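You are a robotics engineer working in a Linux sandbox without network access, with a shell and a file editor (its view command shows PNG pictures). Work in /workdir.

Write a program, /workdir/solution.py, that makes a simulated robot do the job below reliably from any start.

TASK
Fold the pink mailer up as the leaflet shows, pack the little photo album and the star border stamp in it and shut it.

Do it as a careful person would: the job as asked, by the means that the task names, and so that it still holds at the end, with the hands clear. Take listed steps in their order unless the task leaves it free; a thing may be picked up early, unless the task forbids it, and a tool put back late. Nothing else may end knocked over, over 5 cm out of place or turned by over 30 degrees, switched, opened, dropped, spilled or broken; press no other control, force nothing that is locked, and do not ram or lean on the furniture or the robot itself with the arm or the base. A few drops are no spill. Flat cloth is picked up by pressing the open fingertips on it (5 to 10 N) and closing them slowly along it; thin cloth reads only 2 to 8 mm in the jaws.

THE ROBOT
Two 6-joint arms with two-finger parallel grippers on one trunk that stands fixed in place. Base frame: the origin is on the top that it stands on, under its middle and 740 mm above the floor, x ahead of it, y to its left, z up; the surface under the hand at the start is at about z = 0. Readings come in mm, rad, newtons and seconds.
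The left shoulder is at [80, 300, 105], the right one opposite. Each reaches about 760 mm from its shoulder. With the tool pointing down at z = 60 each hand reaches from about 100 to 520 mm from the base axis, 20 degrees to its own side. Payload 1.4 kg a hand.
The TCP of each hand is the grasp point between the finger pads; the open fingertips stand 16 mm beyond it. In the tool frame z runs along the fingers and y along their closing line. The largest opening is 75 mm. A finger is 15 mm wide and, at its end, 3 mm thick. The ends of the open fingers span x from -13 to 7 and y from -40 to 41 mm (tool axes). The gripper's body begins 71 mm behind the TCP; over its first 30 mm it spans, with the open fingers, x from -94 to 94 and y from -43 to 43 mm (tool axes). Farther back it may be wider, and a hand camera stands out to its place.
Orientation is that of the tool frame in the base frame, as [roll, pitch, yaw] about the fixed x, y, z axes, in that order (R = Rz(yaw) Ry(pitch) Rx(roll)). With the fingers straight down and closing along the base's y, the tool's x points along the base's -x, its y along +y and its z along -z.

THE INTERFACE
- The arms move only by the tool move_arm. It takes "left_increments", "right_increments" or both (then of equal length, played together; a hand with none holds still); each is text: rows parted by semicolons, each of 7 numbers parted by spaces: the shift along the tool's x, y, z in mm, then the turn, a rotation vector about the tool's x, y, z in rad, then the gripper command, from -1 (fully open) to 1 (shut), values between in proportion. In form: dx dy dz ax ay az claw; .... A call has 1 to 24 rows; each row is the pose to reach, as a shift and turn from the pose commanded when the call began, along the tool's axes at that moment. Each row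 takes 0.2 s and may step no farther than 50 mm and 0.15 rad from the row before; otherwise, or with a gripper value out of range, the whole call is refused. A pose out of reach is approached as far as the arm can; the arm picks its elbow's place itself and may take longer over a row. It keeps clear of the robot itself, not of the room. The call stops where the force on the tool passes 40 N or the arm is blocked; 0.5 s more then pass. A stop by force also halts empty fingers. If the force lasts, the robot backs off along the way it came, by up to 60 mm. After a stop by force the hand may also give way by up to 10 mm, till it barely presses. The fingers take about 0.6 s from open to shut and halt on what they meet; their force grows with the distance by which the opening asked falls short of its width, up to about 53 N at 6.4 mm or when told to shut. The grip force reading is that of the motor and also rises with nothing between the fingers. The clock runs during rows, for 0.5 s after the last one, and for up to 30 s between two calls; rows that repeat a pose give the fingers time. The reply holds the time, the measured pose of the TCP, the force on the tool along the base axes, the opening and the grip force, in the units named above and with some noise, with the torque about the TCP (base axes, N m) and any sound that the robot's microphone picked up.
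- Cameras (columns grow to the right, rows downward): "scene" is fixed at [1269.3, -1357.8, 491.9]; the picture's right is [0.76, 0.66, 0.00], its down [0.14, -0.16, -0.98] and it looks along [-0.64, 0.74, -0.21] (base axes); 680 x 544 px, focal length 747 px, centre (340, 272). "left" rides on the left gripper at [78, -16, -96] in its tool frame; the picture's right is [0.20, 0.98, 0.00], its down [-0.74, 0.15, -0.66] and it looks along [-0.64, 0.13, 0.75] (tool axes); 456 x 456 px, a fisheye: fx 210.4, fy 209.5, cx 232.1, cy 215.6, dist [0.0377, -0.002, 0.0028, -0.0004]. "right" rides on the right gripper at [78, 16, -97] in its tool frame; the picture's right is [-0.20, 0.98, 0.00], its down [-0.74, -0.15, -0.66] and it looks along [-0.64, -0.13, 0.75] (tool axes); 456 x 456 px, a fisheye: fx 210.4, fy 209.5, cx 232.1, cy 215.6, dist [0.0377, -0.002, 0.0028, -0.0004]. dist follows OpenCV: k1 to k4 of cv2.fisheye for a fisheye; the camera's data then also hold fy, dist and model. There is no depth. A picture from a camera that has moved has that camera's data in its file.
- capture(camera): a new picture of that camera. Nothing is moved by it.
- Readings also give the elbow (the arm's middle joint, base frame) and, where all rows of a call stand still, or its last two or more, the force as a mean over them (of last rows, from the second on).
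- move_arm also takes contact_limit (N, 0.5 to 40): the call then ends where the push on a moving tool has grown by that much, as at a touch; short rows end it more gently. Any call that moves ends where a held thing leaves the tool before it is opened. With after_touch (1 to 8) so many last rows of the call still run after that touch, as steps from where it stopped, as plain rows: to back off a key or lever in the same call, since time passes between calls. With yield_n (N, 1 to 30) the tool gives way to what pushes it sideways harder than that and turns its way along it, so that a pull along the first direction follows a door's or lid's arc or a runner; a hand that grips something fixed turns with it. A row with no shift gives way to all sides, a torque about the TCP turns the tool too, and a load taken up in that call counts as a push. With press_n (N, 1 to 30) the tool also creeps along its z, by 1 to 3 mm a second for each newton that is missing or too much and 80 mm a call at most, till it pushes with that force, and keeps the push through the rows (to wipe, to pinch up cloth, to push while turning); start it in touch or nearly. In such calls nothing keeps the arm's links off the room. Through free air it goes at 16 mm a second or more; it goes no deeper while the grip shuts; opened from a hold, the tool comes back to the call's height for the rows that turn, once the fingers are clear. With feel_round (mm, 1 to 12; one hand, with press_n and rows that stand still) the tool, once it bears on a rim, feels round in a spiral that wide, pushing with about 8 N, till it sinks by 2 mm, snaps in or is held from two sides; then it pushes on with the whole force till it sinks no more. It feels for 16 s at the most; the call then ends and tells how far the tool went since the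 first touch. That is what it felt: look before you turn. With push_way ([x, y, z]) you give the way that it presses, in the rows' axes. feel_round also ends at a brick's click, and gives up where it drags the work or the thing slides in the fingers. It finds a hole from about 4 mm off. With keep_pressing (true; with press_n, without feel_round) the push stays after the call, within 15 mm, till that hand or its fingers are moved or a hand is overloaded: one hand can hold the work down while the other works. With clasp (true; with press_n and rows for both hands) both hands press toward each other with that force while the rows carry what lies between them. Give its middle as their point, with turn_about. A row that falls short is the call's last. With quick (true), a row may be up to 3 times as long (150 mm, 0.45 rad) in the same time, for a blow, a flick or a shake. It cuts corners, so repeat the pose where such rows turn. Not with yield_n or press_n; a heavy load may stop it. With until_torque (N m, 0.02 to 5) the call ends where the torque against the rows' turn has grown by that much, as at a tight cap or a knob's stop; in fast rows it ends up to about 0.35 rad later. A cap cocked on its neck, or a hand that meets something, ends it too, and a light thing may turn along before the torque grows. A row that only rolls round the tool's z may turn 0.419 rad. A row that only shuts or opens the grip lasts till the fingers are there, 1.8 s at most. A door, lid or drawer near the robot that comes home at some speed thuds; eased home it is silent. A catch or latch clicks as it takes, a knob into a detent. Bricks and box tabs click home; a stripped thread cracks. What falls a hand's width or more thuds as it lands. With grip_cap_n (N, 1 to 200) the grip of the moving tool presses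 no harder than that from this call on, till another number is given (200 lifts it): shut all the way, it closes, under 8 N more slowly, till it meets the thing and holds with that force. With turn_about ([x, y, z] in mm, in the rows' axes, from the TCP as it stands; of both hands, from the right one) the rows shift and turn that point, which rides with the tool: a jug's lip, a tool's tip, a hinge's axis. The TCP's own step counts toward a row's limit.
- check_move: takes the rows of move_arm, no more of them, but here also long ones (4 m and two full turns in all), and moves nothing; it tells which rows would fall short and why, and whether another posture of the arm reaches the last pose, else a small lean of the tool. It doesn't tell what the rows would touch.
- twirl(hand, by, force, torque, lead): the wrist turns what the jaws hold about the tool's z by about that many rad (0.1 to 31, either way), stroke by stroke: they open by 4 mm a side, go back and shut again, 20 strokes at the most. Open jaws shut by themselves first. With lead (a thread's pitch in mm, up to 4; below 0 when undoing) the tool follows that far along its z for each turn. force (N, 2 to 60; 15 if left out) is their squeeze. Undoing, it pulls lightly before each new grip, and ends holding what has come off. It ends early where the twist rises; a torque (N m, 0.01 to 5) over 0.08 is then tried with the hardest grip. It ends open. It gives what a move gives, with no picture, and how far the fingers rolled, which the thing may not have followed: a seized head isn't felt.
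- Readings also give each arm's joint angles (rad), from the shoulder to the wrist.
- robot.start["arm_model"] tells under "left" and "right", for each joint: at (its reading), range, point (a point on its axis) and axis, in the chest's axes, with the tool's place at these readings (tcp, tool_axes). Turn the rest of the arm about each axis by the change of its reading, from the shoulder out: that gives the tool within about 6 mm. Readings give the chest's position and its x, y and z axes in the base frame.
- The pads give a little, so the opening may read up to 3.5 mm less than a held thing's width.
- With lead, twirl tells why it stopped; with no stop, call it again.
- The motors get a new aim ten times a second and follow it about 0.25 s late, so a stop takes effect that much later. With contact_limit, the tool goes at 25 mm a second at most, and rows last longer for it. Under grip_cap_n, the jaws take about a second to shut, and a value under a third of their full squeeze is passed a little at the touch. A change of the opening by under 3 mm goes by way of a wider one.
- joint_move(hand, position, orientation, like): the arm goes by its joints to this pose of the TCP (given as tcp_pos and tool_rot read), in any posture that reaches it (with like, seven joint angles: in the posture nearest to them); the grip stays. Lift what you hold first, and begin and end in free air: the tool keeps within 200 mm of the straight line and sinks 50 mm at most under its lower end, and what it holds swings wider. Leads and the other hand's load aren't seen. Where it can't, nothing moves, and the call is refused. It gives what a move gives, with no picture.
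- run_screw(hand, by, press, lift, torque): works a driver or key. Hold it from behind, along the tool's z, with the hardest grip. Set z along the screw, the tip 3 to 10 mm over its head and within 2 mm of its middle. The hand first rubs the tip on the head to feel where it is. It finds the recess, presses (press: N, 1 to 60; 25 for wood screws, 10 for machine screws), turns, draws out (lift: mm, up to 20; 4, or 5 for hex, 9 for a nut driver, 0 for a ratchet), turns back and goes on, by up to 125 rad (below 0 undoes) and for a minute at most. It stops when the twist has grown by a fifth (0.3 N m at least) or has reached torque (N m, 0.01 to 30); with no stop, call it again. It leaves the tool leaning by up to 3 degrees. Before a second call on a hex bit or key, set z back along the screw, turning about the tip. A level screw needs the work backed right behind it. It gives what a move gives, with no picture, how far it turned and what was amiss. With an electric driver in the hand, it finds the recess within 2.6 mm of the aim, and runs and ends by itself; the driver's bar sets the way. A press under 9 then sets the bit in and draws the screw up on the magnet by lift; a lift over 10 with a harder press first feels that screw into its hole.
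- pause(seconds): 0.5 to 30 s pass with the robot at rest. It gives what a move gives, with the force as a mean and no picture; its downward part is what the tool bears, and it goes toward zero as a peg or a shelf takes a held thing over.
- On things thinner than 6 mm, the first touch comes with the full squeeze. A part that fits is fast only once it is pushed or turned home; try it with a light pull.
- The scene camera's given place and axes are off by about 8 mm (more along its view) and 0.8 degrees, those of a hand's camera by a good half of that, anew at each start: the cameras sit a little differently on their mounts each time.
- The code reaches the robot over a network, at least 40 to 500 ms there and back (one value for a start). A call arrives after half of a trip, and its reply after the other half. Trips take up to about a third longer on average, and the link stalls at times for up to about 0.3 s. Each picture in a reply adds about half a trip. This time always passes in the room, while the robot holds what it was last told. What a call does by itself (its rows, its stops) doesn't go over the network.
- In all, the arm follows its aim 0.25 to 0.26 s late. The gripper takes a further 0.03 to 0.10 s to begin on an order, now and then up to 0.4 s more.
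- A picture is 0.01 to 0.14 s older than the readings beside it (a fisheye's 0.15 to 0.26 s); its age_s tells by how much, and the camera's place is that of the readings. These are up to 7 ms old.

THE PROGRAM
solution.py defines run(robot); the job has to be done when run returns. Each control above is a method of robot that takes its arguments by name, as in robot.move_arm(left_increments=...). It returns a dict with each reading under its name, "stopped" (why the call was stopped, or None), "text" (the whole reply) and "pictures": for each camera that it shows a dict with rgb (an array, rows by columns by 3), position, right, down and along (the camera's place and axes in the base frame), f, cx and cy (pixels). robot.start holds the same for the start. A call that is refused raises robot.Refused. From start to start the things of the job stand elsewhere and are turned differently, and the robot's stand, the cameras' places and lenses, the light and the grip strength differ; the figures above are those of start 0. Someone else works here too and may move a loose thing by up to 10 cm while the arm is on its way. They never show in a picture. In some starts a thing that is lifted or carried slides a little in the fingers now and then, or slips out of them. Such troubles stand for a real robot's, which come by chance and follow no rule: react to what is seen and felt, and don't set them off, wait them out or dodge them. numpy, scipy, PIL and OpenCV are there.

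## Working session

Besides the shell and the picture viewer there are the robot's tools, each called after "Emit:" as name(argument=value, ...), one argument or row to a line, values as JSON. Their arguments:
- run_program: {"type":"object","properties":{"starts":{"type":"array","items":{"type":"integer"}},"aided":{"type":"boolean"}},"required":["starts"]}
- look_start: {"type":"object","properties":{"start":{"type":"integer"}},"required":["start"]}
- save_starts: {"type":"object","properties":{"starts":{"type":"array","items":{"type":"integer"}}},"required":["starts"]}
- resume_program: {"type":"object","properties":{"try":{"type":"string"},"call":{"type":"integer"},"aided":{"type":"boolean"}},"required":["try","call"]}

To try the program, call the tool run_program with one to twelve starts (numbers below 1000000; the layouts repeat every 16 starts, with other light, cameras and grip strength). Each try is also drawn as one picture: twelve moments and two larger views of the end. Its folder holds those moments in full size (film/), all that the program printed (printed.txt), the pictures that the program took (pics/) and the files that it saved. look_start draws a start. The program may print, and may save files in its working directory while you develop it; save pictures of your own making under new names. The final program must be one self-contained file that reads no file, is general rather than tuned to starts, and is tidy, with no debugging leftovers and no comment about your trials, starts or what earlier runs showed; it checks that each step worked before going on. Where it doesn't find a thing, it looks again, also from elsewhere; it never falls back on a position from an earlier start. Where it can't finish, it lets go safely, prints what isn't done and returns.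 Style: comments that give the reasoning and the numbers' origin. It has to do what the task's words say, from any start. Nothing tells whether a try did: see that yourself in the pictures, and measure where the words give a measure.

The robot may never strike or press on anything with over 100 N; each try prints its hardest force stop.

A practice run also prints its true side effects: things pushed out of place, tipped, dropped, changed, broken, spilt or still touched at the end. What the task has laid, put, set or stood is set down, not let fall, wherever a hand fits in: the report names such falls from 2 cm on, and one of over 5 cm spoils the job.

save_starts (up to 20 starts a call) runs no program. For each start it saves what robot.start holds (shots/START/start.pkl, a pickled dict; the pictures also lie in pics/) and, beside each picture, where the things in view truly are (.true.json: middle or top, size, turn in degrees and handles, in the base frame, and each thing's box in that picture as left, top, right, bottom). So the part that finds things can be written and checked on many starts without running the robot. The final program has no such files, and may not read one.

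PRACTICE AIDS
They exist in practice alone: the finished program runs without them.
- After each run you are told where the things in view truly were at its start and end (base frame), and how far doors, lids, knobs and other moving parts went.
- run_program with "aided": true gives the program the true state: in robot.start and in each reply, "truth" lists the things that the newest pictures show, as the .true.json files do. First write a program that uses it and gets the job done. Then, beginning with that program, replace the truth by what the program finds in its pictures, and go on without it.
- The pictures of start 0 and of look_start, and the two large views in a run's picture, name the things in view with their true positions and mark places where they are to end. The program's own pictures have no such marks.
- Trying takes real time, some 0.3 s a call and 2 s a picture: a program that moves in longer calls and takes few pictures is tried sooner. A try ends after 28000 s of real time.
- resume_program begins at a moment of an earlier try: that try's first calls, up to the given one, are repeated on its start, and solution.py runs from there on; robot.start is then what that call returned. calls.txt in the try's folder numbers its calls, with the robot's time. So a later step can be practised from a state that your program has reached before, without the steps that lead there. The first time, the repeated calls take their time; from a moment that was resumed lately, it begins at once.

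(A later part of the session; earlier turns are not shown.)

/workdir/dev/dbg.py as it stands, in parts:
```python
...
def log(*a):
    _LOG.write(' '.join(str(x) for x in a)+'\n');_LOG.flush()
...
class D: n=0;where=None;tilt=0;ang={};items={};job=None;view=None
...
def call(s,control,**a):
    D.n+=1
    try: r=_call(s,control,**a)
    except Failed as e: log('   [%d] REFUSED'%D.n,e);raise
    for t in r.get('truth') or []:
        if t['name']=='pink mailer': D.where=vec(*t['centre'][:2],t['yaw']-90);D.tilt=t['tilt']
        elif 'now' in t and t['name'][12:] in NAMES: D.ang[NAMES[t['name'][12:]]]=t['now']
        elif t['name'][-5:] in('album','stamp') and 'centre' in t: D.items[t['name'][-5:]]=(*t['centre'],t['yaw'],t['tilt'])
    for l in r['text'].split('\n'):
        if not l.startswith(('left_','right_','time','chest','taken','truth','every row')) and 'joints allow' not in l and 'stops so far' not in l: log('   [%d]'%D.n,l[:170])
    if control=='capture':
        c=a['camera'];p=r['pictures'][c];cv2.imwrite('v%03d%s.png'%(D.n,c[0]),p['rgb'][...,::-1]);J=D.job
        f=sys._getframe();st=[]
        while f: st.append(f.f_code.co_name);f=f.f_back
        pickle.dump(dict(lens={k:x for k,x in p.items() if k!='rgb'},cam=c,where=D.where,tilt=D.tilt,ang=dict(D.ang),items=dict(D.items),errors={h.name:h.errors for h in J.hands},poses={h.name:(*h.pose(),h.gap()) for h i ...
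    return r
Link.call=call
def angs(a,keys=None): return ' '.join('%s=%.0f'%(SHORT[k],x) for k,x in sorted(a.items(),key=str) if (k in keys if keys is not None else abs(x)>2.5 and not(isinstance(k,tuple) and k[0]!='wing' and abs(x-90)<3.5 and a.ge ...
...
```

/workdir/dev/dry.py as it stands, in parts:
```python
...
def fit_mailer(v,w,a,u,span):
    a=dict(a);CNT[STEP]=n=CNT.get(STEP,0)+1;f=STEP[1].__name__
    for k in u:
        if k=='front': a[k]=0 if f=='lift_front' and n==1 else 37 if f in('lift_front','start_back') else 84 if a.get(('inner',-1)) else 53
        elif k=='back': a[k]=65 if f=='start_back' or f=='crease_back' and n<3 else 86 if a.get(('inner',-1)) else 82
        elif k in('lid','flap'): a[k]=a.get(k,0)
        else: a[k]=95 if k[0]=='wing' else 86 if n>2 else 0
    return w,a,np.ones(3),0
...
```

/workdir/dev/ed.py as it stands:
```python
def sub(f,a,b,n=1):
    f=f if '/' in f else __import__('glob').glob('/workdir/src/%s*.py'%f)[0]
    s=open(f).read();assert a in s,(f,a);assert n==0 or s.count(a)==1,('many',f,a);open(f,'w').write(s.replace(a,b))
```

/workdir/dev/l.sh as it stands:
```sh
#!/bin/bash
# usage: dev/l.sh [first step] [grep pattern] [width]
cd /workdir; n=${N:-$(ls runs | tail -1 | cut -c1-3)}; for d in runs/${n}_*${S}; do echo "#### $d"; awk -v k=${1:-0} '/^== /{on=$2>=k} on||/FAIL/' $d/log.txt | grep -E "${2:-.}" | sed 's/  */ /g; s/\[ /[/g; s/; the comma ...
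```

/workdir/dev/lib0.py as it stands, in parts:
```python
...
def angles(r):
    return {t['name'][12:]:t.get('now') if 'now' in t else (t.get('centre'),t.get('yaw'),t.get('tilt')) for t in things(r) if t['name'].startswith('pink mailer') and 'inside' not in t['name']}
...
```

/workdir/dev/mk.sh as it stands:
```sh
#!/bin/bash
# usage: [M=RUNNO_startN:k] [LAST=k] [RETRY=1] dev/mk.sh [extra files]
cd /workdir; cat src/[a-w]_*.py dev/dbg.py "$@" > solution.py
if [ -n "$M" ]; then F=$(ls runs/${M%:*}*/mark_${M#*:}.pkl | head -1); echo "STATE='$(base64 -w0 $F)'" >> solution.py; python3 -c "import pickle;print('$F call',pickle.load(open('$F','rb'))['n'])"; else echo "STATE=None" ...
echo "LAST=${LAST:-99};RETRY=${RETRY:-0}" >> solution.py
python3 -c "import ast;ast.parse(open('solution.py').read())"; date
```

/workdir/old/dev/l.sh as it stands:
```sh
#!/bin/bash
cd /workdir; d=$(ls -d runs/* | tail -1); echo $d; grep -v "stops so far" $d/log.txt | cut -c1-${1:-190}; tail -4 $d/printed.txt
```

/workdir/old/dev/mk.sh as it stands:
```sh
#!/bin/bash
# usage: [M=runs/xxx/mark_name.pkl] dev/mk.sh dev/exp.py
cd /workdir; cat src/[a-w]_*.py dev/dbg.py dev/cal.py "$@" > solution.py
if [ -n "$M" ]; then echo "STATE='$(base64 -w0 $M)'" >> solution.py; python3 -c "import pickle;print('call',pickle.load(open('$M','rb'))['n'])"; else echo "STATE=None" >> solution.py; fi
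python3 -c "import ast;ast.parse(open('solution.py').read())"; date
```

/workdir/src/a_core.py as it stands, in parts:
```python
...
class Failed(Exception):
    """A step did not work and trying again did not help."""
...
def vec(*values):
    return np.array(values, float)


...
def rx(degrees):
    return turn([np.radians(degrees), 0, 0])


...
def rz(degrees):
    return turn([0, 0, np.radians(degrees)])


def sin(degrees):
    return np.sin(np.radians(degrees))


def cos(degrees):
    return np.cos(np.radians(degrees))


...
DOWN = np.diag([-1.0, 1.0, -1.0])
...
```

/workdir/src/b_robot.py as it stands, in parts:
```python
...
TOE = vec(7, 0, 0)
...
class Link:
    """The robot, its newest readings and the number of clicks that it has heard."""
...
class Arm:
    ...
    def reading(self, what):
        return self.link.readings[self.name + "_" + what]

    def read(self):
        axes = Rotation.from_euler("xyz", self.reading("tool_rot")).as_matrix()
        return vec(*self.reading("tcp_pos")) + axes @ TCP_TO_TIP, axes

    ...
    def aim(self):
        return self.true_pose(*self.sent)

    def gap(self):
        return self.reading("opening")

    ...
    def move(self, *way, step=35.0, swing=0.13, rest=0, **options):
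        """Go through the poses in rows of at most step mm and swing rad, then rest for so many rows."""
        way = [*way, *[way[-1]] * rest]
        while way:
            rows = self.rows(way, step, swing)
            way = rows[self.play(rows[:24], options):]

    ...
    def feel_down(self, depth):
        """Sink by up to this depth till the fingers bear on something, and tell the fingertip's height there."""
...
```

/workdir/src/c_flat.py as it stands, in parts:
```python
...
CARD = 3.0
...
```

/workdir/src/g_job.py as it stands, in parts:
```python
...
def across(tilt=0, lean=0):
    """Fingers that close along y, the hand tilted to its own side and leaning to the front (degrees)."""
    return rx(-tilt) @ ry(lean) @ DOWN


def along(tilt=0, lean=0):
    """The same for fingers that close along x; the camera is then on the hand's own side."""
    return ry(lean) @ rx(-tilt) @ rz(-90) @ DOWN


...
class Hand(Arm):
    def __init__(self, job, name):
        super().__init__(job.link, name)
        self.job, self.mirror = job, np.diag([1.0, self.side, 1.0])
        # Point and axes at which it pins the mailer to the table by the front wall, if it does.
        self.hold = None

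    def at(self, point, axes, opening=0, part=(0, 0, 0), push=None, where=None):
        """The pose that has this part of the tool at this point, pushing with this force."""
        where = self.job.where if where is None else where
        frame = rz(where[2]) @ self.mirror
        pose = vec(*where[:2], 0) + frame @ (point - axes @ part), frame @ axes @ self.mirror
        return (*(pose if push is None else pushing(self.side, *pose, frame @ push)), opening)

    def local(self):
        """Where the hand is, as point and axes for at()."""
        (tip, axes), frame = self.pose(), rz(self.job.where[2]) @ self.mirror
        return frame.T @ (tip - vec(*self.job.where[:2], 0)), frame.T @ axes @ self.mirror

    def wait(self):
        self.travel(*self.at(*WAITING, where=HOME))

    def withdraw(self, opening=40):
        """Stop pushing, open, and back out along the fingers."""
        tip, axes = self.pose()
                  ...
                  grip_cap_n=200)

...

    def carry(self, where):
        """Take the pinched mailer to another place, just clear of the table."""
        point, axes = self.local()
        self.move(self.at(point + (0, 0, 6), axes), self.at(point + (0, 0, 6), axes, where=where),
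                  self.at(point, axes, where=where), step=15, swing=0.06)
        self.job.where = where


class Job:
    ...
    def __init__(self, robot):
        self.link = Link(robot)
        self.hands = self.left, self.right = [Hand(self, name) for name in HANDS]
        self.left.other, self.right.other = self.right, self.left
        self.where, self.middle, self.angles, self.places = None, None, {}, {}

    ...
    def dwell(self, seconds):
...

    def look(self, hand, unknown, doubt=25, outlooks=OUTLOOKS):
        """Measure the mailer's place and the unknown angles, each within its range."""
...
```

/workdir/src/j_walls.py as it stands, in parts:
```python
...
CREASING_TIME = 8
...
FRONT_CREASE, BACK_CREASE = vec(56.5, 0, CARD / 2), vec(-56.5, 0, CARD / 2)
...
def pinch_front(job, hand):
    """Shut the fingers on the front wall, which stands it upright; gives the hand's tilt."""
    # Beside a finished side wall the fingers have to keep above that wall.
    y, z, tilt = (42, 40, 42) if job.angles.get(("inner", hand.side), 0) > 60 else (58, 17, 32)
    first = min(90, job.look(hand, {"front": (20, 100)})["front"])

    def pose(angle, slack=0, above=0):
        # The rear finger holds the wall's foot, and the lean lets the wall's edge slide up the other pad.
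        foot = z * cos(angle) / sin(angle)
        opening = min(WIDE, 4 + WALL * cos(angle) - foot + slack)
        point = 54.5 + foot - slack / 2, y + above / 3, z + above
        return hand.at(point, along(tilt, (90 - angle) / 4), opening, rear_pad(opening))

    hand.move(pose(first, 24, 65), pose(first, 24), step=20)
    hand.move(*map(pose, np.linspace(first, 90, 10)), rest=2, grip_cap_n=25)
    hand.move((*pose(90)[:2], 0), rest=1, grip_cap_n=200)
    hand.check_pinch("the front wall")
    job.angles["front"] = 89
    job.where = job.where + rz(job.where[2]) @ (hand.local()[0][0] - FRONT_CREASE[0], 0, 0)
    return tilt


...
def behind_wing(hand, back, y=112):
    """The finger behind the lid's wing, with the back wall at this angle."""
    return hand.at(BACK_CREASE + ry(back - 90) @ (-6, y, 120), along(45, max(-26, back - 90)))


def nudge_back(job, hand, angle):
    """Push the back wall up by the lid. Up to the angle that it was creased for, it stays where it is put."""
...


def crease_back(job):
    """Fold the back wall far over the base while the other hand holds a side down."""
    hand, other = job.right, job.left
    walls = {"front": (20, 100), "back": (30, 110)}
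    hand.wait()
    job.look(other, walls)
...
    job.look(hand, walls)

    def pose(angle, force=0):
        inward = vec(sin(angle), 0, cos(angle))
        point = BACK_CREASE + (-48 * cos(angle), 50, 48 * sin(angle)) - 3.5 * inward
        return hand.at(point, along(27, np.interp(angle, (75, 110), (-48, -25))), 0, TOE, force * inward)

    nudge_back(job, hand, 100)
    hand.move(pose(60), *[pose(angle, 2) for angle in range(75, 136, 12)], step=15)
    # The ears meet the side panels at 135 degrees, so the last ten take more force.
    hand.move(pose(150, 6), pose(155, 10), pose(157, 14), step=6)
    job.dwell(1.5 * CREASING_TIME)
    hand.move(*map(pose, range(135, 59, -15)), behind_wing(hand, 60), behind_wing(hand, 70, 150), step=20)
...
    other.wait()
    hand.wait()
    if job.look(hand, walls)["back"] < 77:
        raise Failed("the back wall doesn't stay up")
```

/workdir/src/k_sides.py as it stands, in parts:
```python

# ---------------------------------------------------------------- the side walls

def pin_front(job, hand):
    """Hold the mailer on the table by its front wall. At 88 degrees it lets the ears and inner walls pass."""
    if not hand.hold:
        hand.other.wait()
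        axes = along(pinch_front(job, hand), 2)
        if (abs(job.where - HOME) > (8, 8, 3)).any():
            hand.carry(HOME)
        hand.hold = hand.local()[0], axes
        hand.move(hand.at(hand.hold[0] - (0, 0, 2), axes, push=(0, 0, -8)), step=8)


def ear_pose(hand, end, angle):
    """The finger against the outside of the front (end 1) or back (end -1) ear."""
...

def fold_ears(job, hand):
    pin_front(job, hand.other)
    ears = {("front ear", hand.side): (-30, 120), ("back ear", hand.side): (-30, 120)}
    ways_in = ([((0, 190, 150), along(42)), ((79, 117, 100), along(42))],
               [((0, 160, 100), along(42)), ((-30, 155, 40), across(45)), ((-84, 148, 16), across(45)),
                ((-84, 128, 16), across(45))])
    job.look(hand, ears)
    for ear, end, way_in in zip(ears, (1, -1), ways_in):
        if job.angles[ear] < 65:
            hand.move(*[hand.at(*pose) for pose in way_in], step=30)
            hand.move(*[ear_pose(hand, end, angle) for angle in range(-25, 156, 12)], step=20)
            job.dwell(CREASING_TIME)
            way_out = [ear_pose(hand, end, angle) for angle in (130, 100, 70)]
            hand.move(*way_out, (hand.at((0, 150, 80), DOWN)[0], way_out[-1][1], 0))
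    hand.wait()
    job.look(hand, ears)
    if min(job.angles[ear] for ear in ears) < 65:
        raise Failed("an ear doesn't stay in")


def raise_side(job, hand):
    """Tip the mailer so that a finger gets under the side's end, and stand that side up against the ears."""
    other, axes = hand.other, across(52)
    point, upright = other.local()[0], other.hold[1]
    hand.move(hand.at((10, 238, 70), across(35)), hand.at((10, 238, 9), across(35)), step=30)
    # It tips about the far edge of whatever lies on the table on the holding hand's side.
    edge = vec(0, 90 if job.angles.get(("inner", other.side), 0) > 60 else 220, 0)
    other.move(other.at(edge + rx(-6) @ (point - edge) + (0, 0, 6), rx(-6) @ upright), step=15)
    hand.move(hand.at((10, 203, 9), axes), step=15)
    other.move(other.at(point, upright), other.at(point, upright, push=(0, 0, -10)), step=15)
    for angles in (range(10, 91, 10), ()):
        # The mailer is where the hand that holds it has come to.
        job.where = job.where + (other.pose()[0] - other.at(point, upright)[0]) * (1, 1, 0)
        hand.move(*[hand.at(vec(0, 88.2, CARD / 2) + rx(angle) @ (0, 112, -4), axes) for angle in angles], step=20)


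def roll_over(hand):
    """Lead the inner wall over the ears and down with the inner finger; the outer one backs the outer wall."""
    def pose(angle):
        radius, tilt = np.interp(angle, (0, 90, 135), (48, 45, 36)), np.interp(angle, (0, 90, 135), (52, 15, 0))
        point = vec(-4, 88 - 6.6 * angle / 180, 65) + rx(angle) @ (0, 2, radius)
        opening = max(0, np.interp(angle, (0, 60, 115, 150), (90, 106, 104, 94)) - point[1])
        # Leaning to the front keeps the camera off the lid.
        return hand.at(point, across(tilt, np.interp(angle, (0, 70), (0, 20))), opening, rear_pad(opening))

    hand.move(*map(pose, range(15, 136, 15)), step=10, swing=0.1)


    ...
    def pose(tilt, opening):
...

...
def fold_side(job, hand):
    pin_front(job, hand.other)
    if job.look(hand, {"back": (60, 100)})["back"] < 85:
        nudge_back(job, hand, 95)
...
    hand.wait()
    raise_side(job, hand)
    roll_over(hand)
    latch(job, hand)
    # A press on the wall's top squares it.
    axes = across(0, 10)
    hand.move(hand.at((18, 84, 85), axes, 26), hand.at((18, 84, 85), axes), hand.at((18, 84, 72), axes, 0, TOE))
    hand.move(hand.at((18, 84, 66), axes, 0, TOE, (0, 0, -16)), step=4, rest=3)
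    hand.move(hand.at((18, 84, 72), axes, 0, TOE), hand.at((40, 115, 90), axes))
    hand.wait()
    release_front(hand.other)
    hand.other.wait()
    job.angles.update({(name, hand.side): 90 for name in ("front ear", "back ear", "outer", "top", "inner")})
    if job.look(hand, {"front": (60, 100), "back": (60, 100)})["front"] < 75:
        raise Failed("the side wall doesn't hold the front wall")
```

Emit:
run_program(
  starts=[0,5,10,9],
  aided=true,
)

```text
start 0: the program ran to its end; ended at 560 s after 248 calls; force stops 0; side effects: swap box front is still touched; picture: runs/050_start0/film.png
truly, at the start (base frame, mm): pink mailer middle [248.0, -33.0, 2.0], turned 71.0 degrees; little photo album middle [157.0, -425.0, 10.0], turned -87.0 degrees; pink mailer inside top [244.0, -32.0, 3.0], turned 71.0 degrees; star border stamp middle [177.0, 250.0, 11.0], turned 84.0 degrees; pink mailer right inner wall middle [310.0, 146.0, 2.0], turned to 0.0 degrees (shut 90.0, open 0.0); pink mailer right wall top middle [298.0, 113.0, 2.0], turned to 0.0 degrees (shut 90.0, open 0.0); pink mailer right outer wall middle [287.0, 80.0, 2.0], turned to -0.0 degrees (shut 90.0, open 0.0); pink mailer right front ear middle [366.0, 42.0, 2.0], turned to -0.0 degrees (shut 90.0, open 0.0); pink mailer right back ear middle [202.0, 99.0, 2.0], turned to 0.0 degrees (shut 90.0, open 0.0); pink mailer right lid wing middle [115.0, 119.0, 2.0], turned to 0.0 degrees (shut 90.0, open 0.0); pink mailer left inner wall middle [186.0, -212.0, 2.0], turned to 0.0 degrees (shut 90.0, open 0.0); folded cream baby top middle [-149.0, -787.0, 34.0], turned 91.0 degrees; folded blue baby top middle [-154.0, -788.0, 14.0], turned 89.0 degrees; pink mailer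 front wall middle [331.0, -62.0, 2.0], turned to 0.0 degrees (shut 90.0, open 0.0); cream keepsake tray middle [-152.0, -790.0, 13.0], turned 90.0 degrees; pink mailer left wall top middle [197.0, -179.0, 2.0], turned to 0.0 degrees (shut 90.0, open 0.0)
truly, at the end (base frame, mm): pink mailer middle [283.0, 1.0, 2.0], turned 88.0 degrees; little photo album middle [157.0, -425.0, 10.0], turned -87.0 degrees; pink mailer inside top [279.0, 1.0, 3.0], turned 88.0 degrees; star border stamp middle [250.0, 291.0, 11.0], turned 180.0 degrees; pink mailer right front ear middle [342.0, 109.0, 32.0], turned to 0.0 degrees (shut 90.0, open 0.0); pink mailer front wall middle [339.0, -1.0, 33.0], turned to 89.8 degrees (shut 90.0, open 0.0); pink mailer left lid wing middle [196.0, -97.0, 117.0], turned to 0.7 degrees (shut 90.0, open 0.0); pink mailer right outer wall middle [286.0, 121.0, 2.0], turned to 0.2 degrees (shut 90.0, open 0.0); pink mailer right wall top middle [287.0, 155.0, 2.0], turned to -0.4 degrees (shut 90.0, open 0.0); pink mailer right back ear middle [222.0, 112.0, 31.0], turned to 0.2 degrees (shut 90.0, open 0.0); pink mailer left back ear middle [241.0, -86.0, 37.0], turned to 83.0 degrees (shut 90.0, open 0.0); pink mailer right inner wall middle [288.0, 190.0, 2.0], turned to 0.3 degrees (shut 90.0, open 0.0); pink mailer back wall middle [219.0, 2.0, 32.0], turned to 76.2 degrees (shut 90.0, open 0.0); pink mailer left front ear middle [312.0, -87.0, 32.0], turned to 86.5 degrees (shut 90.0, open 0.0); pink mailer left wall top middle [278.0, -154.0, 2.0], turned to -0.1 degrees (shut 90.0, open 0.0); pink mailer left inner wall middle [277.0, -188.0, 2.0], turned to -0.0 degrees (shut 90.0, open 0.0)
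truly, parts that move: pink mailer right inner wall turns from 90 (shut) to 0 (open) degrees: 0 at the start, 0 to 0.4 on the way, 0.3 at the end; pink mailer right wall top turns from 90 (shut) to 0 (open) degrees: 0 at the start, -0.4 to 0 on the way, -0.4 at the end; pink mailer right outer wall turns from 90 (shut) to 0 (open) degrees: -0 at the start, -1.9 to 0.7 on the way, 0.2 at the end; pink mailer right front ear turns from 90 (shut) to 0 (open) degrees: -0 at the start, -0 to -0 on the way, 0 at the end; pink mailer right back ear turns from 90 (shut) to 0 (open) degrees: 0 at the start, -0.5 to 0.4 on the way, 0.2 at the end; pink mailer right lid wing turns from 90 (shut) to 0 (open) degrees: 0 at the start, 0 to 0.4 on the way, 0.3 at the end; pink mailer left inner wall turns from 90 (shut) to 0 (open) degrees: 0 at the start, 0 to 0 on the way, -0 at the end; pink mailer front wall turns from 90 (shut) to 0 (open) degrees: 0 at the start, -5.7 to 109.4 on the way, 89.8 at the end

start 5: the program ran to its end; ended at 450 s after 233 calls; force stops 0; side effects: swap box front is still touched; swap box left inner is still touched; picture: runs/050_start5/film.png
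truly, at the start (base frame, mm): pink mailer middle [170.0, 29.0, 2.0], turned 101.0 degrees; little photo album middle [253.0, -409.0, 10.0], turned 131.0 degrees; pink mailer inside top [167.0, 28.0, 3.0], turned 101.0 degrees; star border stamp middle [274.0, 353.0, 11.0], turned -29.0 degrees; pink mailer right front ear middle [235.0, 153.0, 2.0], turned to -0.0 degrees (shut 90.0, open 0.0); pink mailer right inner wall middle [135.0, 215.0, 2.0], turned to 0.0 degrees (shut 90.0, open 0.0); pink mailer right wall top middle [141.0, 181.0, 2.0], turned to 0.0 degrees (shut 90.0, open 0.0); pink mailer front wall middle [257.0, 45.0, 2.0], turned to 0.0 degrees (shut 90.0, open 0.0); pink mailer right outer wall middle [148.0, 147.0, 2.0], turned to -0.0 degrees (shut 90.0, open 0.0); pink mailer left inner wall middle [206.0, -157.0, 2.0], turned to 0.0 degrees (shut 90.0, open 0.0); pink mailer left wall top middle [200.0, -123.0, 2.0], turned to 0.0 degrees (shut 90.0, open 0.0); pink mailer right back ear middle [65.0, 121.0, 2.0], turned to 0.0 degrees (shut 90.0, open 0.0); pink mailer left front ear middle [276.0, -63.0, 2.0], turned to -0.0 degrees (shut 90.0, open 0.0); pink mailer left outer wall middle [193.0, -89.0, 2.0], turned to -0.0 degrees (shut 90.0, open 0.0); pink mailer left back ear middle [106.0, -95.0, 2.0], turned to 0.0 degrees (shut 90.0, open 0.0); pink mailer back wall middle [84.0, 12.0, 2.0], turned to -0.0 degrees (shut 90.0, open 0.0)
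truly, at the end (base frame, mm): pink mailer middle [301.0, 1.0, 2.0], turned 87.0 degrees; little photo album middle [253.0, -409.0, 10.0], turned 131.0 degrees; pink mailer inside top [297.0, 1.0, 3.0], turned 87.0 degrees; star border stamp middle [274.0, 353.0, 11.0], turned -29.0 degrees; pink mailer left inner wall middle [297.0, -93.0, 102.0], turned to 5.9 degrees (shut 90.0, open 0.0); pink mailer right front ear middle [363.0, 108.0, 32.0], turned to 1.2 degrees (shut 90.0, open 0.0); pink mailer left wall top middle [297.0, -96.0, 68.0], turned to 6.7 degrees (shut 90.0, open 0.0); pink mailer front wall middle [359.0, -2.0, 33.0], turned to 87.7 degrees (shut 90.0, open 0.0); pink mailer left lid wing middle [227.0, -96.0, 119.0], turned to 1.3 degrees (shut 90.0, open 0.0); pink mailer right outer wall middle [307.0, 120.0, 2.0], turned to 0.8 degrees (shut 90.0, open 0.0); pink mailer left outer wall middle [297.0, -92.0, 33.0], turned to 82.8 degrees (shut 90.0, open 0.0); pink mailer left front ear middle [330.0, -86.0, 33.0], turned to 88.7 degrees (shut 90.0, open 0.0); pink mailer left back ear middle [262.0, -83.0, 35.0], turned to 88.1 degrees (shut 90.0, open 0.0); pink mailer right wall top middle [308.0, 155.0, 2.0], turned to 1.0 degrees (shut 90.0, open 0.0); pink mailer right back ear middle [242.0, 113.0, 31.0], turned to -9.3 degrees (shut 90.0, open 0.0); pink mailer lid middle [231.0, 4.0, 119.0], turned to 1.0 degrees (shut 90.0, open 0.0)
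truly, parts that move: pink mailer right front ear turns from 90 (shut) to 0 (open) degrees: -0 at the start, -0 to 1.5 on the way, 1.2 at the end; pink mailer right inner wall turns from 90 (shut) to 0 (open) degrees: 0 at the start, 0 to 0.8 on the way, 0.8 at the end; pink mailer right wall top turns from 90 (shut) to 0 (open) degrees: 0 at the start, -0.2 to 1 on the way, 1 at the end; pink mailer front wall turns from 90 (shut) to 0 (open) degrees: 0 at the start, -6.2 to 105.6 on the way, 87.7 at the end; pink mailer right outer wall turns from 90 (shut) to 0 (open) degrees: -0 at the start, -0.1 to 2.5 on the way, 0.8 at the end; pink mailer left inner wall turns from 90 (shut) to 0 (open) degrees: 0 at the start, 0 to 6.1 on the way, 5.9 at the end; pink mailer left wall top turns from 90 (shut) to 0 (open) degrees: 0 at the start, -0.1 to 6.9 on the way, 6.7 at the end; pink mailer right back ear turns from 90 (shut) to 0 (open) degrees: 0 at the start, -22.3 to 0.4 on the way, -9.3 at the end

start 10: the program ran to its end; ended at 581 s after 279 calls; force stops 0; side effects: swap box front is still touched; picture: runs/050_start10/film.png
truly, at the start (base frame, mm): pink mailer middle [304.0, -202.0, 2.0], turned 99.0 degrees; little photo album middle [218.0, -629.0, 10.0], turned -162.0 degrees; pink mailer inside top [300.0, -203.0, 3.0], turned 99.0 degrees; star border stamp middle [324.0, 240.0, 11.0], turned 154.0 degrees; pink mailer left front ear middle [406.0, -298.0, 2.0], turned to -0.0 degrees (shut 90.0, open 0.0); pink mailer left outer wall middle [322.0, -321.0, 2.0], turned to -0.0 degrees (shut 90.0, open 0.0); pink mailer left wall top middle [327.0, -355.0, 2.0], turned to 0.0 degrees (shut 90.0, open 0.0); pink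 mailer front wall middle [390.0, -189.0, 2.0], turned to 0.0 degrees (shut 90.0, open 0.0); pink mailer left inner wall middle [332.0, -389.0, 2.0], turned to 0.0 degrees (shut 90.0, open 0.0); pink mailer left back ear middle [234.0, -324.0, 2.0], turned to 0.0 degrees (shut 90.0, open 0.0); pink mailer back wall middle [217.0, -215.0, 2.0], turned to -0.0 degrees (shut 90.0, open 0.0); pink mailer right front ear middle [373.0, -80.0, 2.0], turned to -0.0 degrees (shut 90.0, open 0.0); pink mailer right outer wall middle [286.0, -83.0, 2.0], turned to -0.0 degrees (shut 90.0, open 0.0); pink mailer left lid wing middle [146.0, -327.0, 2.0], turned to 0.0 degrees (shut 90.0, open 0.0); pink mailer right back ear middle [202.0, -106.0, 2.0], turned to 0.0 degrees (shut 90.0, open 0.0); pink mailer right wall top middle [281.0, -49.0, 2.0], turned to 0.0 degrees (shut 90.0, open 0.0)
truly, at the end (base frame, mm): pink mailer middle [274.0, -1.0, 2.0], turned 90.0 degrees; little photo album middle [218.0, -629.0, 10.0], turned -162.0 degrees; pink mailer inside top [270.0, -1.0, 3.0], turned 90.0 degrees; star border stamp middle [243.0, 290.0, 11.0], turned -180.0 degrees; pink mailer right front ear middle [331.0, 109.0, 32.0], turned to 0.2 degrees (shut 90.0, open 0.0); pink mailer left lid wing middle [208.0, -102.0, 119.0], turned to 1.3 degrees (shut 90.0, open 0.0); pink mailer front wall middle [332.0, -1.0, 33.0], turned to 87.7 degrees (shut 90.0, open 0.0); pink mailer right outer wall middle [274.0, 119.0, 2.0], turned to 0.8 degrees (shut 90.0, open 0.0); pink mailer left back ear middle [240.0, -87.0, 34.0], turned to 88.4 degrees (shut 90.0, open 0.0); pink mailer left front ear middle [309.0, -95.0, 33.0], turned to 68.0 degrees (shut 90.0, open 0.0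); pink mailer right wall top middle [273.0, 154.0, 3.0], turned to 1.1 degrees (shut 90.0, open 0.0); pink mailer left outer wall middle [275.0, -121.0, 2.0], turned to -0.0 degrees (shut 90.0, open 0.0); pink mailer lid middle [207.0, -1.0, 119.0], turned to 1.1 degrees (shut 90.0, open 0.0); pink mailer right back ear middle [209.0, 108.0, 31.0], turned to -11.1 degrees (shut 90.0, open 0.0); pink mailer left wall top middle [275.0, -156.0, 3.0], turned to 20.5 degrees (shut 90.0, open 0.0); pink mailer back wall middle [215.0, -1.0, 33.0], turned to 84.3 degrees (shut 90.0, open 0.0)
truly, parts that move: pink mailer left front ear turns from 90 (shut) to 0 (open) degrees: -0 at the start, -0 to 141.1 on the way, 68 at the end; pink mailer left outer wall turns from 90 (shut) to 0 (open) degrees: -0 at the start, -2.1 to 8 on the way, -0 at the end; pink mailer left wall top turns from 90 (shut) to 0 (open) degrees: 0 at the start, 0 to 20.5 on the way, 20.5 at the end; pink mailer front wall turns from 90 (shut) to 0 (open) degrees: 0 at the start, -5.6 to 108.4 on the way, 87.7 at the end; pink mailer left inner wall turns from 90 (shut) to 0 (open) degrees: 0 at the start, 0 to 3.9 on the way, 3.9 at the end; pink mailer left back ear turns from 90 (shut) to 0 (open) degrees: 0 at the start, -25.1 to 148.8 on the way, 88.4 at the end; pink mailer back wall turns from 90 (shut) to 0 (open) degrees: -0 at the start, -0.1 to 146.8 on the way, 84.3 at the end; pink mailer right front ear turns from 90 (shut) to 0 (open) degrees: -0 at the start, -0 to 0.4 on the way, 0.2 at the end

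start 9: the program ran to its end; ended at 542 s after 278 calls; force stops 0; side effects: swap box front is still touched; swap box left inner is still touched; picture: runs/050_start9/film.png
truly, at the start (base frame, mm): pink mailer middle [245.0, 202.0, 2.0], turned 128.0 degrees; little photo album middle [215.0, -214.0, 10.0], turned -5.0 degrees; pink mailer inside top [242.0, 199.0, 3.0], turned 128.0 degrees; star border stamp middle [284.0, 495.0, 11.0], turned -146.0 degrees; pink mailer right inner wall middle [129.0, 352.0, 2.0], turned to 0.0 degrees (shut 90.0, open 0.0); pink mailer right wall top middle [150.0, 325.0, 2.0], turned to 0.0 degrees (shut 90.0, open 0.0); pink mailer right front ear middle [246.0, 342.0, 2.0], turned to -0.0 degrees (shut 90.0, open 0.0); pink mailer right outer wall middle [172.0, 297.0, 2.0], turned to -0.0 degrees (shut 90.0, open 0.0); pink mailer right back ear middle [109.0, 236.0, 2.0], turned to 0.0 degrees (shut 90.0, open 0.0); pink mailer front wall middle [314.0, 255.0, 2.0], turned to 0.0 degrees (shut 90.0, open 0.0); pink mailer left inner wall middle [360.0, 52.0, 2.0], turned to 0.0 degrees (shut 90.0, open 0.0); pink mailer left wall top middle [339.0, 79.0, 2.0], turned to 0.0 degrees (shut 90.0, open 0.0); pink mailer right lid wing middle [45.0, 175.0, 2.0], turned to 0.0 degrees (shut 90.0, open 0.0); pink mailer left lid wing middle [167.0, 16.0, 2.0], turned to 0.0 degrees (shut 90.0, open 0.0); pink mailer left back ear middle [243.0, 62.0, 2.0], turned to 0.0 degrees (shut 90.0, open 0.0); pink mailer back wall middle [175.0, 148.0, 2.0], turned to -0.0 degrees (shut 90.0, open 0.0)
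truly, at the end (base frame, mm): pink mailer middle [275.0, -2.0, 2.0], turned 88.0 degrees; little photo album middle [244.0, -299.0, 10.0], turned -1.0 degrees; pink mailer inside top [271.0, -2.0, 3.0], turned 88.0 degrees; star border stamp middle [284.0, 495.0, 11.0], turned -146.0 degrees; pink mailer left inner wall middle [272.0, -97.0, 102.0], turned to 6.2 degrees (shut 90.0, open 0.0); pink mailer right front ear middle [336.0, 106.0, 32.0], turned to 0.1 degrees (shut 90.0, open 0.0); pink mailer left wall top middle [272.0, -100.0, 67.0], turned to 6.9 degrees (shut 90.0, open 0.0); pink mailer left lid wing middle [208.0, -101.0, 120.0], turned to 1.3 degrees (shut 90.0, open 0.0); pink mailer front wall middle [333.0, -4.0, 33.0], turned to 87.3 degrees (shut 90.0, open 0.0); pink mailer right outer wall middle [278.0, 118.0, 2.0], turned to 0.8 degrees (shut 90.0, open 0.0); pink mailer left outer wall middle [272.0, -95.0, 33.0], turned to 81.9 degrees (shut 90.0, open 0.0); pink mailer left front ear middle [305.0, -89.0, 33.0], turned to 88.6 degrees (shut 90.0, open 0.0); pink mailer left back ear middle [239.0, -87.0, 34.0], turned to 88.3 degrees (shut 90.0, open 0.0); pink mailer right wall top middle [279.0, 152.0, 2.0], turned to 1.1 degrees (shut 90.0, open 0.0); pink mailer lid middle [210.0, -1.0, 119.0], turned to 1.2 degrees (shut 90.0, open 0.0); pink mailer right back ear middle [213.0, 109.0, 31.0], turned to -14.4 degrees (shut 90.0, open 0.0)
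truly, parts that move: pink mailer right inner wall turns from 90 (shut) to 0 (open) degrees: 0 at the start, 0 to 0.8 on the way, 0.8 at the end; pink mailer right wall top turns from 90 (shut) to 0 (open) degrees: 0 at the start, -0.2 to 1.1 on the way, 1.1 at the end; pink mailer right front ear turns from 90 (shut) to 0 (open) degrees: -0 at the start, -0 to 0.3 on the way, 0.1 at the end; pink mailer right outer wall turns from 90 (shut) to 0 (open) degrees: -0 at the start, -0.6 to 2.4 on the way, 0.8 at the end; pink mailer right back ear turns from 90 (shut) to 0 (open) degrees: 0 at the start, -30.5 to 0.3 on the way, -14.4 at the end; pink mailer front wall turns from 90 (shut) to 0 (open) degrees: 0 at the start, -4.9 to 108.3 on the way, 87.3 at the end; pink mailer left inner wall turns from 90 (shut) to 0 (open) degrees: 0 at the start, 0 to 6.3 on the way, 6.2 at the end; pink mailer left wall top turns from 90 (shut) to 0 (open) degrees: 0 at the start, 0 to 7 on the way, 6.9 at the end
```

```bash
cd /workdir && dev/l.sh 5 | grep -vE "pinch|carried|\] p "
```

```text
#### runs/050_start0
== 5 start_back call 171 t=358
[173] fit l [247.2 -8.8 -18.4] s 0.72 n 344 F=53 | d [0.3 2.1 -0.3] F=54
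[179] c [360 17 -3] F=88
[181] fit r [360.8 14.4 -3.4] s 0.85 n 343 F=89 | d [0.9 -1.7 -0.3] F=88
[190] dwell [263 20 -4] tilt 140 B=137 F=-6
[194] c [322 3 1] tilt 2 B=68 F=88
[199] fit l [312.8 1 1.8] s 0.80 n 335 B=69 F=59 | d [-0.1 2.9 -0.1] B=68 F=60
== 6 crease_back call 199 t=426
[201] fit l [311.9 -0.1 1.6] s 0.81 n 339 B=69 F=59 | d [-1 1.8 -0.3] B=68 F=60
[205] fit r [314 -3.6 1.8] s 0.84 n 342 B=69 F=60 | d [1.1 -1.7 -0.1] B=68 F=60
[207] nudged [313 -1 2] B=79 F=60
[211] dwell [339 10 11] B=90 F=60
[217] fit r [340.3 8.1 10.8] s 0.80 n 294 B=79 F=59 | d [1.4 -1 -0.1] B=79 F=60
== 7 fold_ears right call 217 t=478
[220] fit l [339.2 10.6 10.8] s 0.80 n 335 B=79 F=59 | d [0.3 1.5 -0.1] B=79 F=59
[226] c [281 -1 0] B=74 F=90
[229] fit r [281.8 -4.3 -0.4] s 0.79 n 339 B=75 F=88 be-=0 fe-=1 | d [0.9 -2.5 -0.2] B=74 F=89 be-=-0 fe-=0
[233] dwell [281 -1 0] B=74 F=89 fe-=146
[238] dwell [283 1 -2] B=76 F=90 be-=140 fe-=88
[242] fit r [283.3 -1.8 -2 ] s 0.78 n 380 B=77 F=90 be-=83 fe-=87 | d [0.4 -1.9 0.1] B=76 F=90 be-=83 fe-=86
== 8 fold_side right call 242 t=550
[244] fit r [282.3 -1.2 -1.8] s 0.81 n 372 B=77 F=90 | d [-0.6 -1.3 0.3] B=76 F=90
 [245] right hand out of reach, approached as far as the arm can: row 9 (row 9: the arm would meet the robot's body; short by 10.0 mm and 0.035 rad)
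FAIL Failed('the right arm was stopped: out of reach') [('fold_side', 1273), ('g', 1490), ('nudge_back', 1149)]
[248] end [283 1 -2] B=76 F=90 be-=83 fe-=86
#### runs/050_start10
== 5 start_back call 193 t=369
[195] fit r [256.7 -21.6 18.1] s 0.76 n 349 F=53 | d [0.6 -0.7 0.7] F=54
[201] c [353 -15 4] F=88
[203] fit l [360 -15.1 3.4] s 0.82 n 346 F=89 | d [1.8 1.8 0.1] F=88
[212] dwell [256 -20 4] tilt 139 B=137 F=-6
[216] c [316 -1 0] tilt 3 B=68 F=86
[221] fit r [316.5 -1.7 -1.4] s 0.88 n 341 B=69 F=58 | d [0.3 -1.7 0.2] B=69 F=59
== 6 crease_back call 221 t=433
[224] fit l [317.3 1.8 -1.5] s 0.81 n 329 B=69 F=60 | d [1.1 1.8 0.2] B=69 F=59
[228] fit r [316.3 -1.3 -1.4] s 0.86 n 341 B=69 F=58 | d [0.2 -1.4 0.3] B=69 F=59
[230] nudged [311 2 -1] B=91 F=59
[234] dwell [320 4 2] B=147 F=59 be-=-25 be+=-25 w+=-3
[240] fit r [344.2 0.3 -8.8] s 0.53 n 344 B=88 F=58 | d [0.1 -1.7 -0.1] B=87 F=58
== 7 fold_ears right call 240 t=486
[243] fit l [345.2 4.5 -8.7] s 0.58 n 331 B=88 F=58 | d [1 2.5 -0 ] B=87 F=58
[249] c [273 -1 0] B=82 F=90 be-=-11 be+=-11 w+=-3
[252] fit r [275.3 -4.7 0.5] s 0.48 n 348 B=84 F=87 be-=-8 fe-=-4 | d [-2.8 -0.8 1.2] B=82 F=88 be-=-11 fe-=0
[256] dwell [272 -2 0] B=82 F=88 be-=-11 be+=-11 fe-=141 w+=-3
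[261] dwell [274 0 -1] B=81 F=89 be-=149 be+=-11 fe-=84 w+=-3
[265] fit r [281.5 -4.8 -0 ] s 0.66 n 368 B=81 F=88 be-=89 fe-=67 | d [0.4 -0.8 0.7] B=80 F=89 be-=88 fe-=68
== 8 fold_side right call 265 t=555
[267] fit r [281.6 -5.3 0 ] s 0.70 n 366 B=81 F=88 | d [0.5 -1.4 0.7] B=80 F=89
[269] nudged [276 -2 0] B=87 F=89 be-=88 be+=-11 fe-=68 w+=-3
FAIL IndexError('tuple index out of range') [('fold_side', 1276), ('raise_side', 1239), ('move', 235)]
[279] end [274 -1 0] B=84 F=88 be-=88 be+=-11 fe-=68 in-=4 top-=20 w+=-3
#### runs/050_start5
== 5 start_back call 145 t=254
[147] fit r [224.8 4.5 8.6] s 0.70 n 343 F=44 | d [1.3 -1 -0.2] F=46
 [149] stopped in row 12 (right hand): the held thing left the tool
[154] c [378 -24 3] tilt 2 F=85
[156] fit l [360.5 -18.2 3.9] s 0.82 n 347 F=87 | d [3 2.3 0.1] F=85
[165] dwell [280 -28 3] tilt 139 B=137 F=-6
[169] c [338 -5 -1] tilt 2 B=67 F=84
[175] fit r [312.9 0.9 -1.8] s 0.81 n 320 B=69 F=57 | d [1.5 -0.6 -0.6] B=68 F=57
== 6 crease_back call 175 t=318
[178] fit l [314.5 3.1 -1.8] s 0.84 n 338 B=69 F=57 | d [3 1.6 -0.5] B=68 F=57
[182] fit r [314 -0.1 -2 ] s 0.80 n 327 B=69 F=58 | d [2.5 -1.6 -0.7] B=68 F=57
[184] nudged [332 -2 -2] B=79 F=57
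[188] dwell [344 0 1] B=146 F=57 be-=-22 be+=-22
[194] fit r [330.7 0.6 0.3] s 0.53 n 339 B=86 F=57 | d [2.2 -0.9 -0.5] B=86 F=56
== 7 fold_ears right call 194 t=366
[197] fit l [330.9 3.2 0.8] s 0.61 n 335 B=86 F=57 | d [2.4 1.6 0 ] B=86 F=56
[203] c [303 -6 -1] B=80 F=90 be-=-9 be+=-9
[206] fit r [284.5 -4.1 -0.7] s 0.61 n 341 B=81 F=89 be-=-8 fe-=1 | d [2 -1.6 -0.5] B=80 F=89 be-=-9 fe-=0
[210] dwell [303 -6 -1] B=80 F=89 be-=-9 be+=-9 fe-=147
[215] dwell [305 -3 -2] B=82 F=90 be-=144 be+=-9 fe-=90
[219] fit r [286.9 -1.1 -1.7] s 0.63 n 363 B=83 F=90 be-=85 fe-=86 | d [2.4 -0.6 -0.5] B=82 F=90 be-=85 fe-=87
== 8 fold_side right call 219 t=428
[221] fit r [286.3 -0.8 -1.6] s 0.63 n 361 B=83 F=90 | d [1.8 -0.3 -0.3] B=82 F=90
[223] nudged [305 -4 -2] B=86 F=90 be-=85 be+=-9 fe-=87
FAIL IndexError('tuple index out of range') [('fold_side', 1276), ('raise_side', 1239), ('move', 235)]
[233] end [301 1 -3] B=83 F=88 be+=-9 in-=6 out-=83 top-=7
#### runs/050_start9
== 5 start_back call 192 t=342
[194] fit r [255.8 12.7 25.7] s 0.67 n 349 F=56 | d [2.2 -0.8 -0.1] F=57
[200] c [356 -20 3] tilt 2 F=87
[202] fit l [360.1 -14.9 3.3] s 0.79 n 344 F=89 | d [1.4 3.6 -0.5] F=88
[211] dwell [257 -24 3] tilt 138 B=137 F=-5
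[215] c [318 -6 -1] tilt 3 B=67 F=87
[220] fit r [314.2 -2.4 -2.3] s 0.82 n 303 B=69 F=58 | d [1.6 -0.9 -0 ] B=68 F=59
== 6 crease_back call 220 t=402
[223] fit l [313.8 0.9 -2.1] s 0.80 n 327 B=68 F=59 | d [1.2 2.4 0.1] B=68 F=59
[227] fit r [314.4 -2.4 -2.3] s 0.83 n 313 B=68 F=59 | d [1.7 -0.9 -0.1] B=68 F=59
[229] nudged [310 -4 -3] B=90 F=59
[233] dwell [318 -3 0] B=149 F=59 be-=-30 be+=-30 w+=-13
[239] fit r [338.4 -1.1 -9.5] s 0.41 n 338 B=90 F=58 | d [1.8 -0.6 -0.3] B=89 F=58
== 7 fold_ears right call 239 t=453
[242] fit l [338.2 2 -9.4] s 0.49 n 328 B=89 F=59 | d [1.6 2.5 -0.2] B=89 F=58
[248] c [276 -5 -1] B=84 F=89 be-=-14 be+=-14
[251] fit r [280.9 -4.4 -0.2] s 0.60 n 347 B=85 F=88 be-=-15 fe-=1 | d [2.3 -0.9 0 ] B=84 F=88 be-=-14 fe-=0
[255] dwell [276 -6 0] B=84 F=88 be-=-14 be+=-14 fe-=142
[260] dwell [278 -4 -1] B=83 F=88 be-=142 be+=-14 fe-=89
[264] fit r [282.2 -2.7 -1 ] s 0.63 n 359 B=84 F=89 be-=84 fe-=84 | d [1.6 -1.2 -0.8] B=83 F=89 be-=84 fe-=84
== 8 fold_side right call 264 t=518
[266] fit r [281.7 -2 -0.9] s 0.64 n 360 B=84 F=89 | d [1.1 -0.4 -0.6] B=83 F=89
[268] nudged [278 -4 -1] B=89 F=89 be-=84 be+=-14 fe-=84
FAIL IndexError('tuple index out of range') [('fold_side', 1276), ('raise_side', 1239), ('move', 235)]
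[278] end [275 -2 -2] B=86 F=87 be+=-14 in-=6 out-=82 top-=7
```

```bash
cd /workdir && python3 - <<'E'
exec(open('dev/ed.py').read())
sub('g','''    def carry(self''','''    def bear_on(self, point, axes, opening, force):
        """From just above this point, feel for the card with the toes and press on it."""
        self.move(self.at(vec(*point) + (0, 0, 9), axes, opening, TOE), step=25)
        tip, _ = self.aim()
        sunk = tip[2] - self.feel_down(30) + 2
        self.move(self.at(vec(*point) + (0, 0, 9 - sunk), axes, opening, TOE, (0, 0, -force)), step=5)

    def carry(self''')
sub('j','''    other.move(other.at((-20, 185, 75), along(30), 60), other.at((-20, 180, 8), along(30), 60, TOE), step=30)
    other.move(other.at((-20, 180, 1), along(30), 60, TOE), other.at((-20, 180, 2), along(30), 60, TOE, (0, 0, -10)), step=8)
''','''    other.move(other.at((-10, 195, 75), along(32), 70))
    other.bear_on((-10, 188, CARD), along(32), 70, 16)
''')
sub('j','''        point = BACK_CREASE + (-48 * cos(angle), 50, 48 * sin(angle)) - 3.5 * inward
''','''        # The finger slides down the wall as it pushes, so that its friction presses the mailer to the table.
        radius = np.interp(angle, (75, 130), (60, 46))
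        point = BACK_CREASE + (-radius * cos(angle), 50, radius * sin(angle)) - 3.5 * inward
''')
sub('j','''    other.move(other.at((-20, 180, 8), along(30), 60, TOE), other.at((-20, 185, 85), along(30), 60))
    other.wait()
    hand.wait()
    if job.look(hand, walls)["back"] < 77:''','''    hand.wait()
    other.withdraw(70)
    other.wait()
    if job.look(hand, walls)["back"] < 81:''')
sub('j','''    walls = {"front": (20, 100), "back": (30, 110)}''','''    walls = {"front": (20, 100), "back": (30, 110), ("back ear", 1): (-30, 10), ("back ear", -1): (-30, 10)}''')
sub('j','along(45, max(-26, back - 90))','along(45, 0.6 * (back - 90))')
s=open('src/k_sides.py').read()
a=s.index('def fold_ears');b=s.index('def roll_over')
s=s[:a]+'''def fold_ears(job, hand):
    pin_front(job, hand.other)
    ears = {("back ear", hand.side): (-30, 120), ("front ear", hand.side): (-30, 120)}
    ways_in = ([((0, 170, 100), along(42)), ((-30, 160, 40), across(45)), ((-90, 150, 16), across(45)),
                ((-90, 122, 16), across(45))],
               [((10, 180, 120), along(42)), ((79, 117, 100), along(42))])
    job.look(hand, ears)
    for ear, end, way_in in zip(ears, (-1, 1), ways_in):
        if job.angles[ear] < EAR_IN:
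            hand.move(*[hand.at(*pose) for pose in way_in], step=30)
            hand.move(*[ear_pose(hand, end, angle) for angle in range(-20, 161, 12)], step=20)
            job.dwell(CREASING_TIME)
            way_out = [ear_pose(hand, end, angle) for angle in (130, 100, 70)]
            hand.move(*way_out, (hand.at((0, 150, 80), DOWN)[0], way_out[-1][1], 0))
    hand.wait()
    job.look(hand, ears)
    if min(job.angles[ear] for ear in ears) < EAR_IN:
        raise Failed("an ear doesn't stay in")


def under_side(hand, angle, radius=112):
    """The finger under the side's end, with the outer wall at this angle."""
    return hand.at(vec(0, 88.2, CARD / 2) + rx(angle) @ (0, radius, -4), across(52))


def lift_side(job, hand):
    """Tip the mailer so that a finger gets under the side's end, and bend the side till it stays off the table."""
    other = hand.other
    point, upright = other.local()[0], other.hold
    hand.move(hand.at((10, 238, 70), across(35)), hand.at((10, 238, 9), across(35)), step=30)
    # It tips about the far edge of whatever lies on the table on the holding hand's side.
    edge = vec(0, 90 if job.angles.get(("inner", other.side), 0) > 60 else 220, 0)
    other.move(other.at(edge + rx(-6) @ (point - edge) + (0, 0, 6), rx(-6) @ upright), step=15)
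    hand.move(hand.at((10, 203, 9), across(52)), step=15)
    other.move(other.at(point, upright), other.at(point, upright, push=(0, 0, -10)), step=15)
    hand.move(*[under_side(hand, angle) for angle in (*range(10, 71, 10), 45, 20)], hand.at((0, 235, 60), across(35)),
              hand.at((0, 225, 120), across(35)), step=20)
    hand.wait()


'''+s[b:]
a=s.index('    if job.look(hand, {"back": (60, 100)})["back"] < 85:');b=s.index('    roll_over(hand)')
s=s[:a]+'''    side = {(name, hand.side): (-4, 100) for name in ("outer", "top", "inner")}
    if job.look(hand, side)["outer", hand.side] < 20:
        lift_side(job, hand)
        if job.look(hand, side)["outer", hand.side] < 20:
            raise Failed("the side doesn't come off the table")
    # Under 84 degrees, the back ear stands too high for the inner wall to roll over it.
    if job.angles["back"] < 87:
        nudge_back(job, hand, 97)
        hand.move(behind_wing(hand, 70, 150))
    hand.wait()
    hand.move(hand.at((0, 225, 130), across(35)), hand.at((0, 235, 50), across(35)))
    hand.move(*[under_side(hand, angle) for angle in range(20, 91, 10)], step=20)
'''+s[b:]
open('src/k_sides.py','w').write(s)
sub('k','''        hand.hold = hand.local()[0], axes
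        hand.move(hand.at(hand.hold[0] - (0, 0, 2), axes''','''        hand.hold = axes
        hand.move(hand.at(hand.local()[0] - (0, 0, 2), axes''')
sub('g','# Point and axes at which it pins','# The axes with which it pins')
sub('k','''side walls

def''','''side walls

# An ear that stands out farther than this lies on the side and keeps it down.
EAR_IN = 79


def''')
sub('dev/dry.py',"else 37 if","else 55 if")
sub('dev/dry.py',"else: a[k]=95","elif k[0] in('outer','top','inner'): a[k]=33 if k[0]=='outer' and n>1 else 0\n        elif f=='crease_back': a[k]=0\n        else: a[k]=95")
sub('dev/dbg.py',"""    return r
Link.call=call""","""    elif control=='move_arm' and D.trace:
        f=sys._getframe()
        while f.f_code.co_name in('call','play','travel','move','g'): f=f.f_back
        h=D.job.left if 'left_increments' in a else D.job.right
        if f.f_code.co_name in D.trace:
            D.tag='t';s.call('capture',camera=h.name);M=(rz(D.job.where[2])@h.mirror).T
            log('[%d]'%D.n,f.f_code.co_name[:9],h.name[0],h.local()[0].round(),'e',(M@(h.pose()[0]-h.aim()[0])).round(),'F',(M@h.reading('contact_force')).round(),'g%.0f'%h.gap(),(D.where+D.bias).round(),'tilt %d'%D.tilt if D.tilt>1 else '',angs(D.ang,[k for k in D.ang if abs(D.ang[k]-D.last.get(k,0))>1]));D.last.update({k:v for k,v in D.ang.items() if abs(v-D.last.get(k,0))>1});D.tag=None
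    return r
D.trace=();D.last={}
Link.call=call""")
E
cat > dev/x.py <<'E'
D.trace='crease_back bear_on nudge_back lift_side fold_side roll_over latch'.split()
E
python3 dev/dry.py -190 9 start_back crease_back fold_ears fold_side | grep -v J4;LAST=9 dev/mk.sh dev/x.py
```

```text
== blank -190.0 9.0
  start_back l start_back 94 arms (19, 'j5', 'body', 0) /10
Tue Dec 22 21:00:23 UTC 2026Traceback (most recent call last):
  File "/workdir/dev/dry.py", line 54, in <module>
    for STEP in plan(J): STEP[1](J,*STEP[2:])
                         ~~~~~~~^^^^^^^^^^^^^
  File "<string>", line 101, in fold_side
  File "<string>", line 11, in pin_front
ValueError: The truth value of an array with more than one element is ambiguous. Use a.any() or a.all()
```

```bash
cd /workdir && python3 - <<'E'
exec(open('dev/ed.py').read())
sub('k','if not hand.hold:','if hand.hold is None:')
sub('k','job.angles.get(("inner", other.side), 0) > 60','other.side in job.locked')
sub('j','job.angles.get(("inner", hand.side), 0) > 60','hand.side in job.locked')
sub('k','''    # A press on the wall's top''','''    job.locked.add(hand.side)
    # A press on the wall's top''')
sub('g','self.where, self.middle, self.angles, self.places = None, None, {}, {}','self.where, self.middle, self.angles, self.places, self.locked = None, None, {}, {}, set()')
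sub('dev/dry.py',"a.get(('inner',-1))","J.locked",0)
E
python3 dev/dry.py -190 9 fold_ears fold_side | grep -v J4;LAST=9 dev/mk.sh dev/x.py
```

```text
== blank -190.0 9.0
  fold_side l nudge_back 118 wall (466, 'upper', 14) /15
  fold_side l fold_side 110 wall (453, 'upper', 0) /2
low: [(110, 0), (130, 0), (150, 0), (170, 0), (190, 123), (210, 155), (230, 125), (250, 116), (270, 280), (290, 284), (310, 226), (330, 260), (350, 253), (370, 280), (390, 284), (410, 63)]
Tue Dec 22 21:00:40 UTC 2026
```

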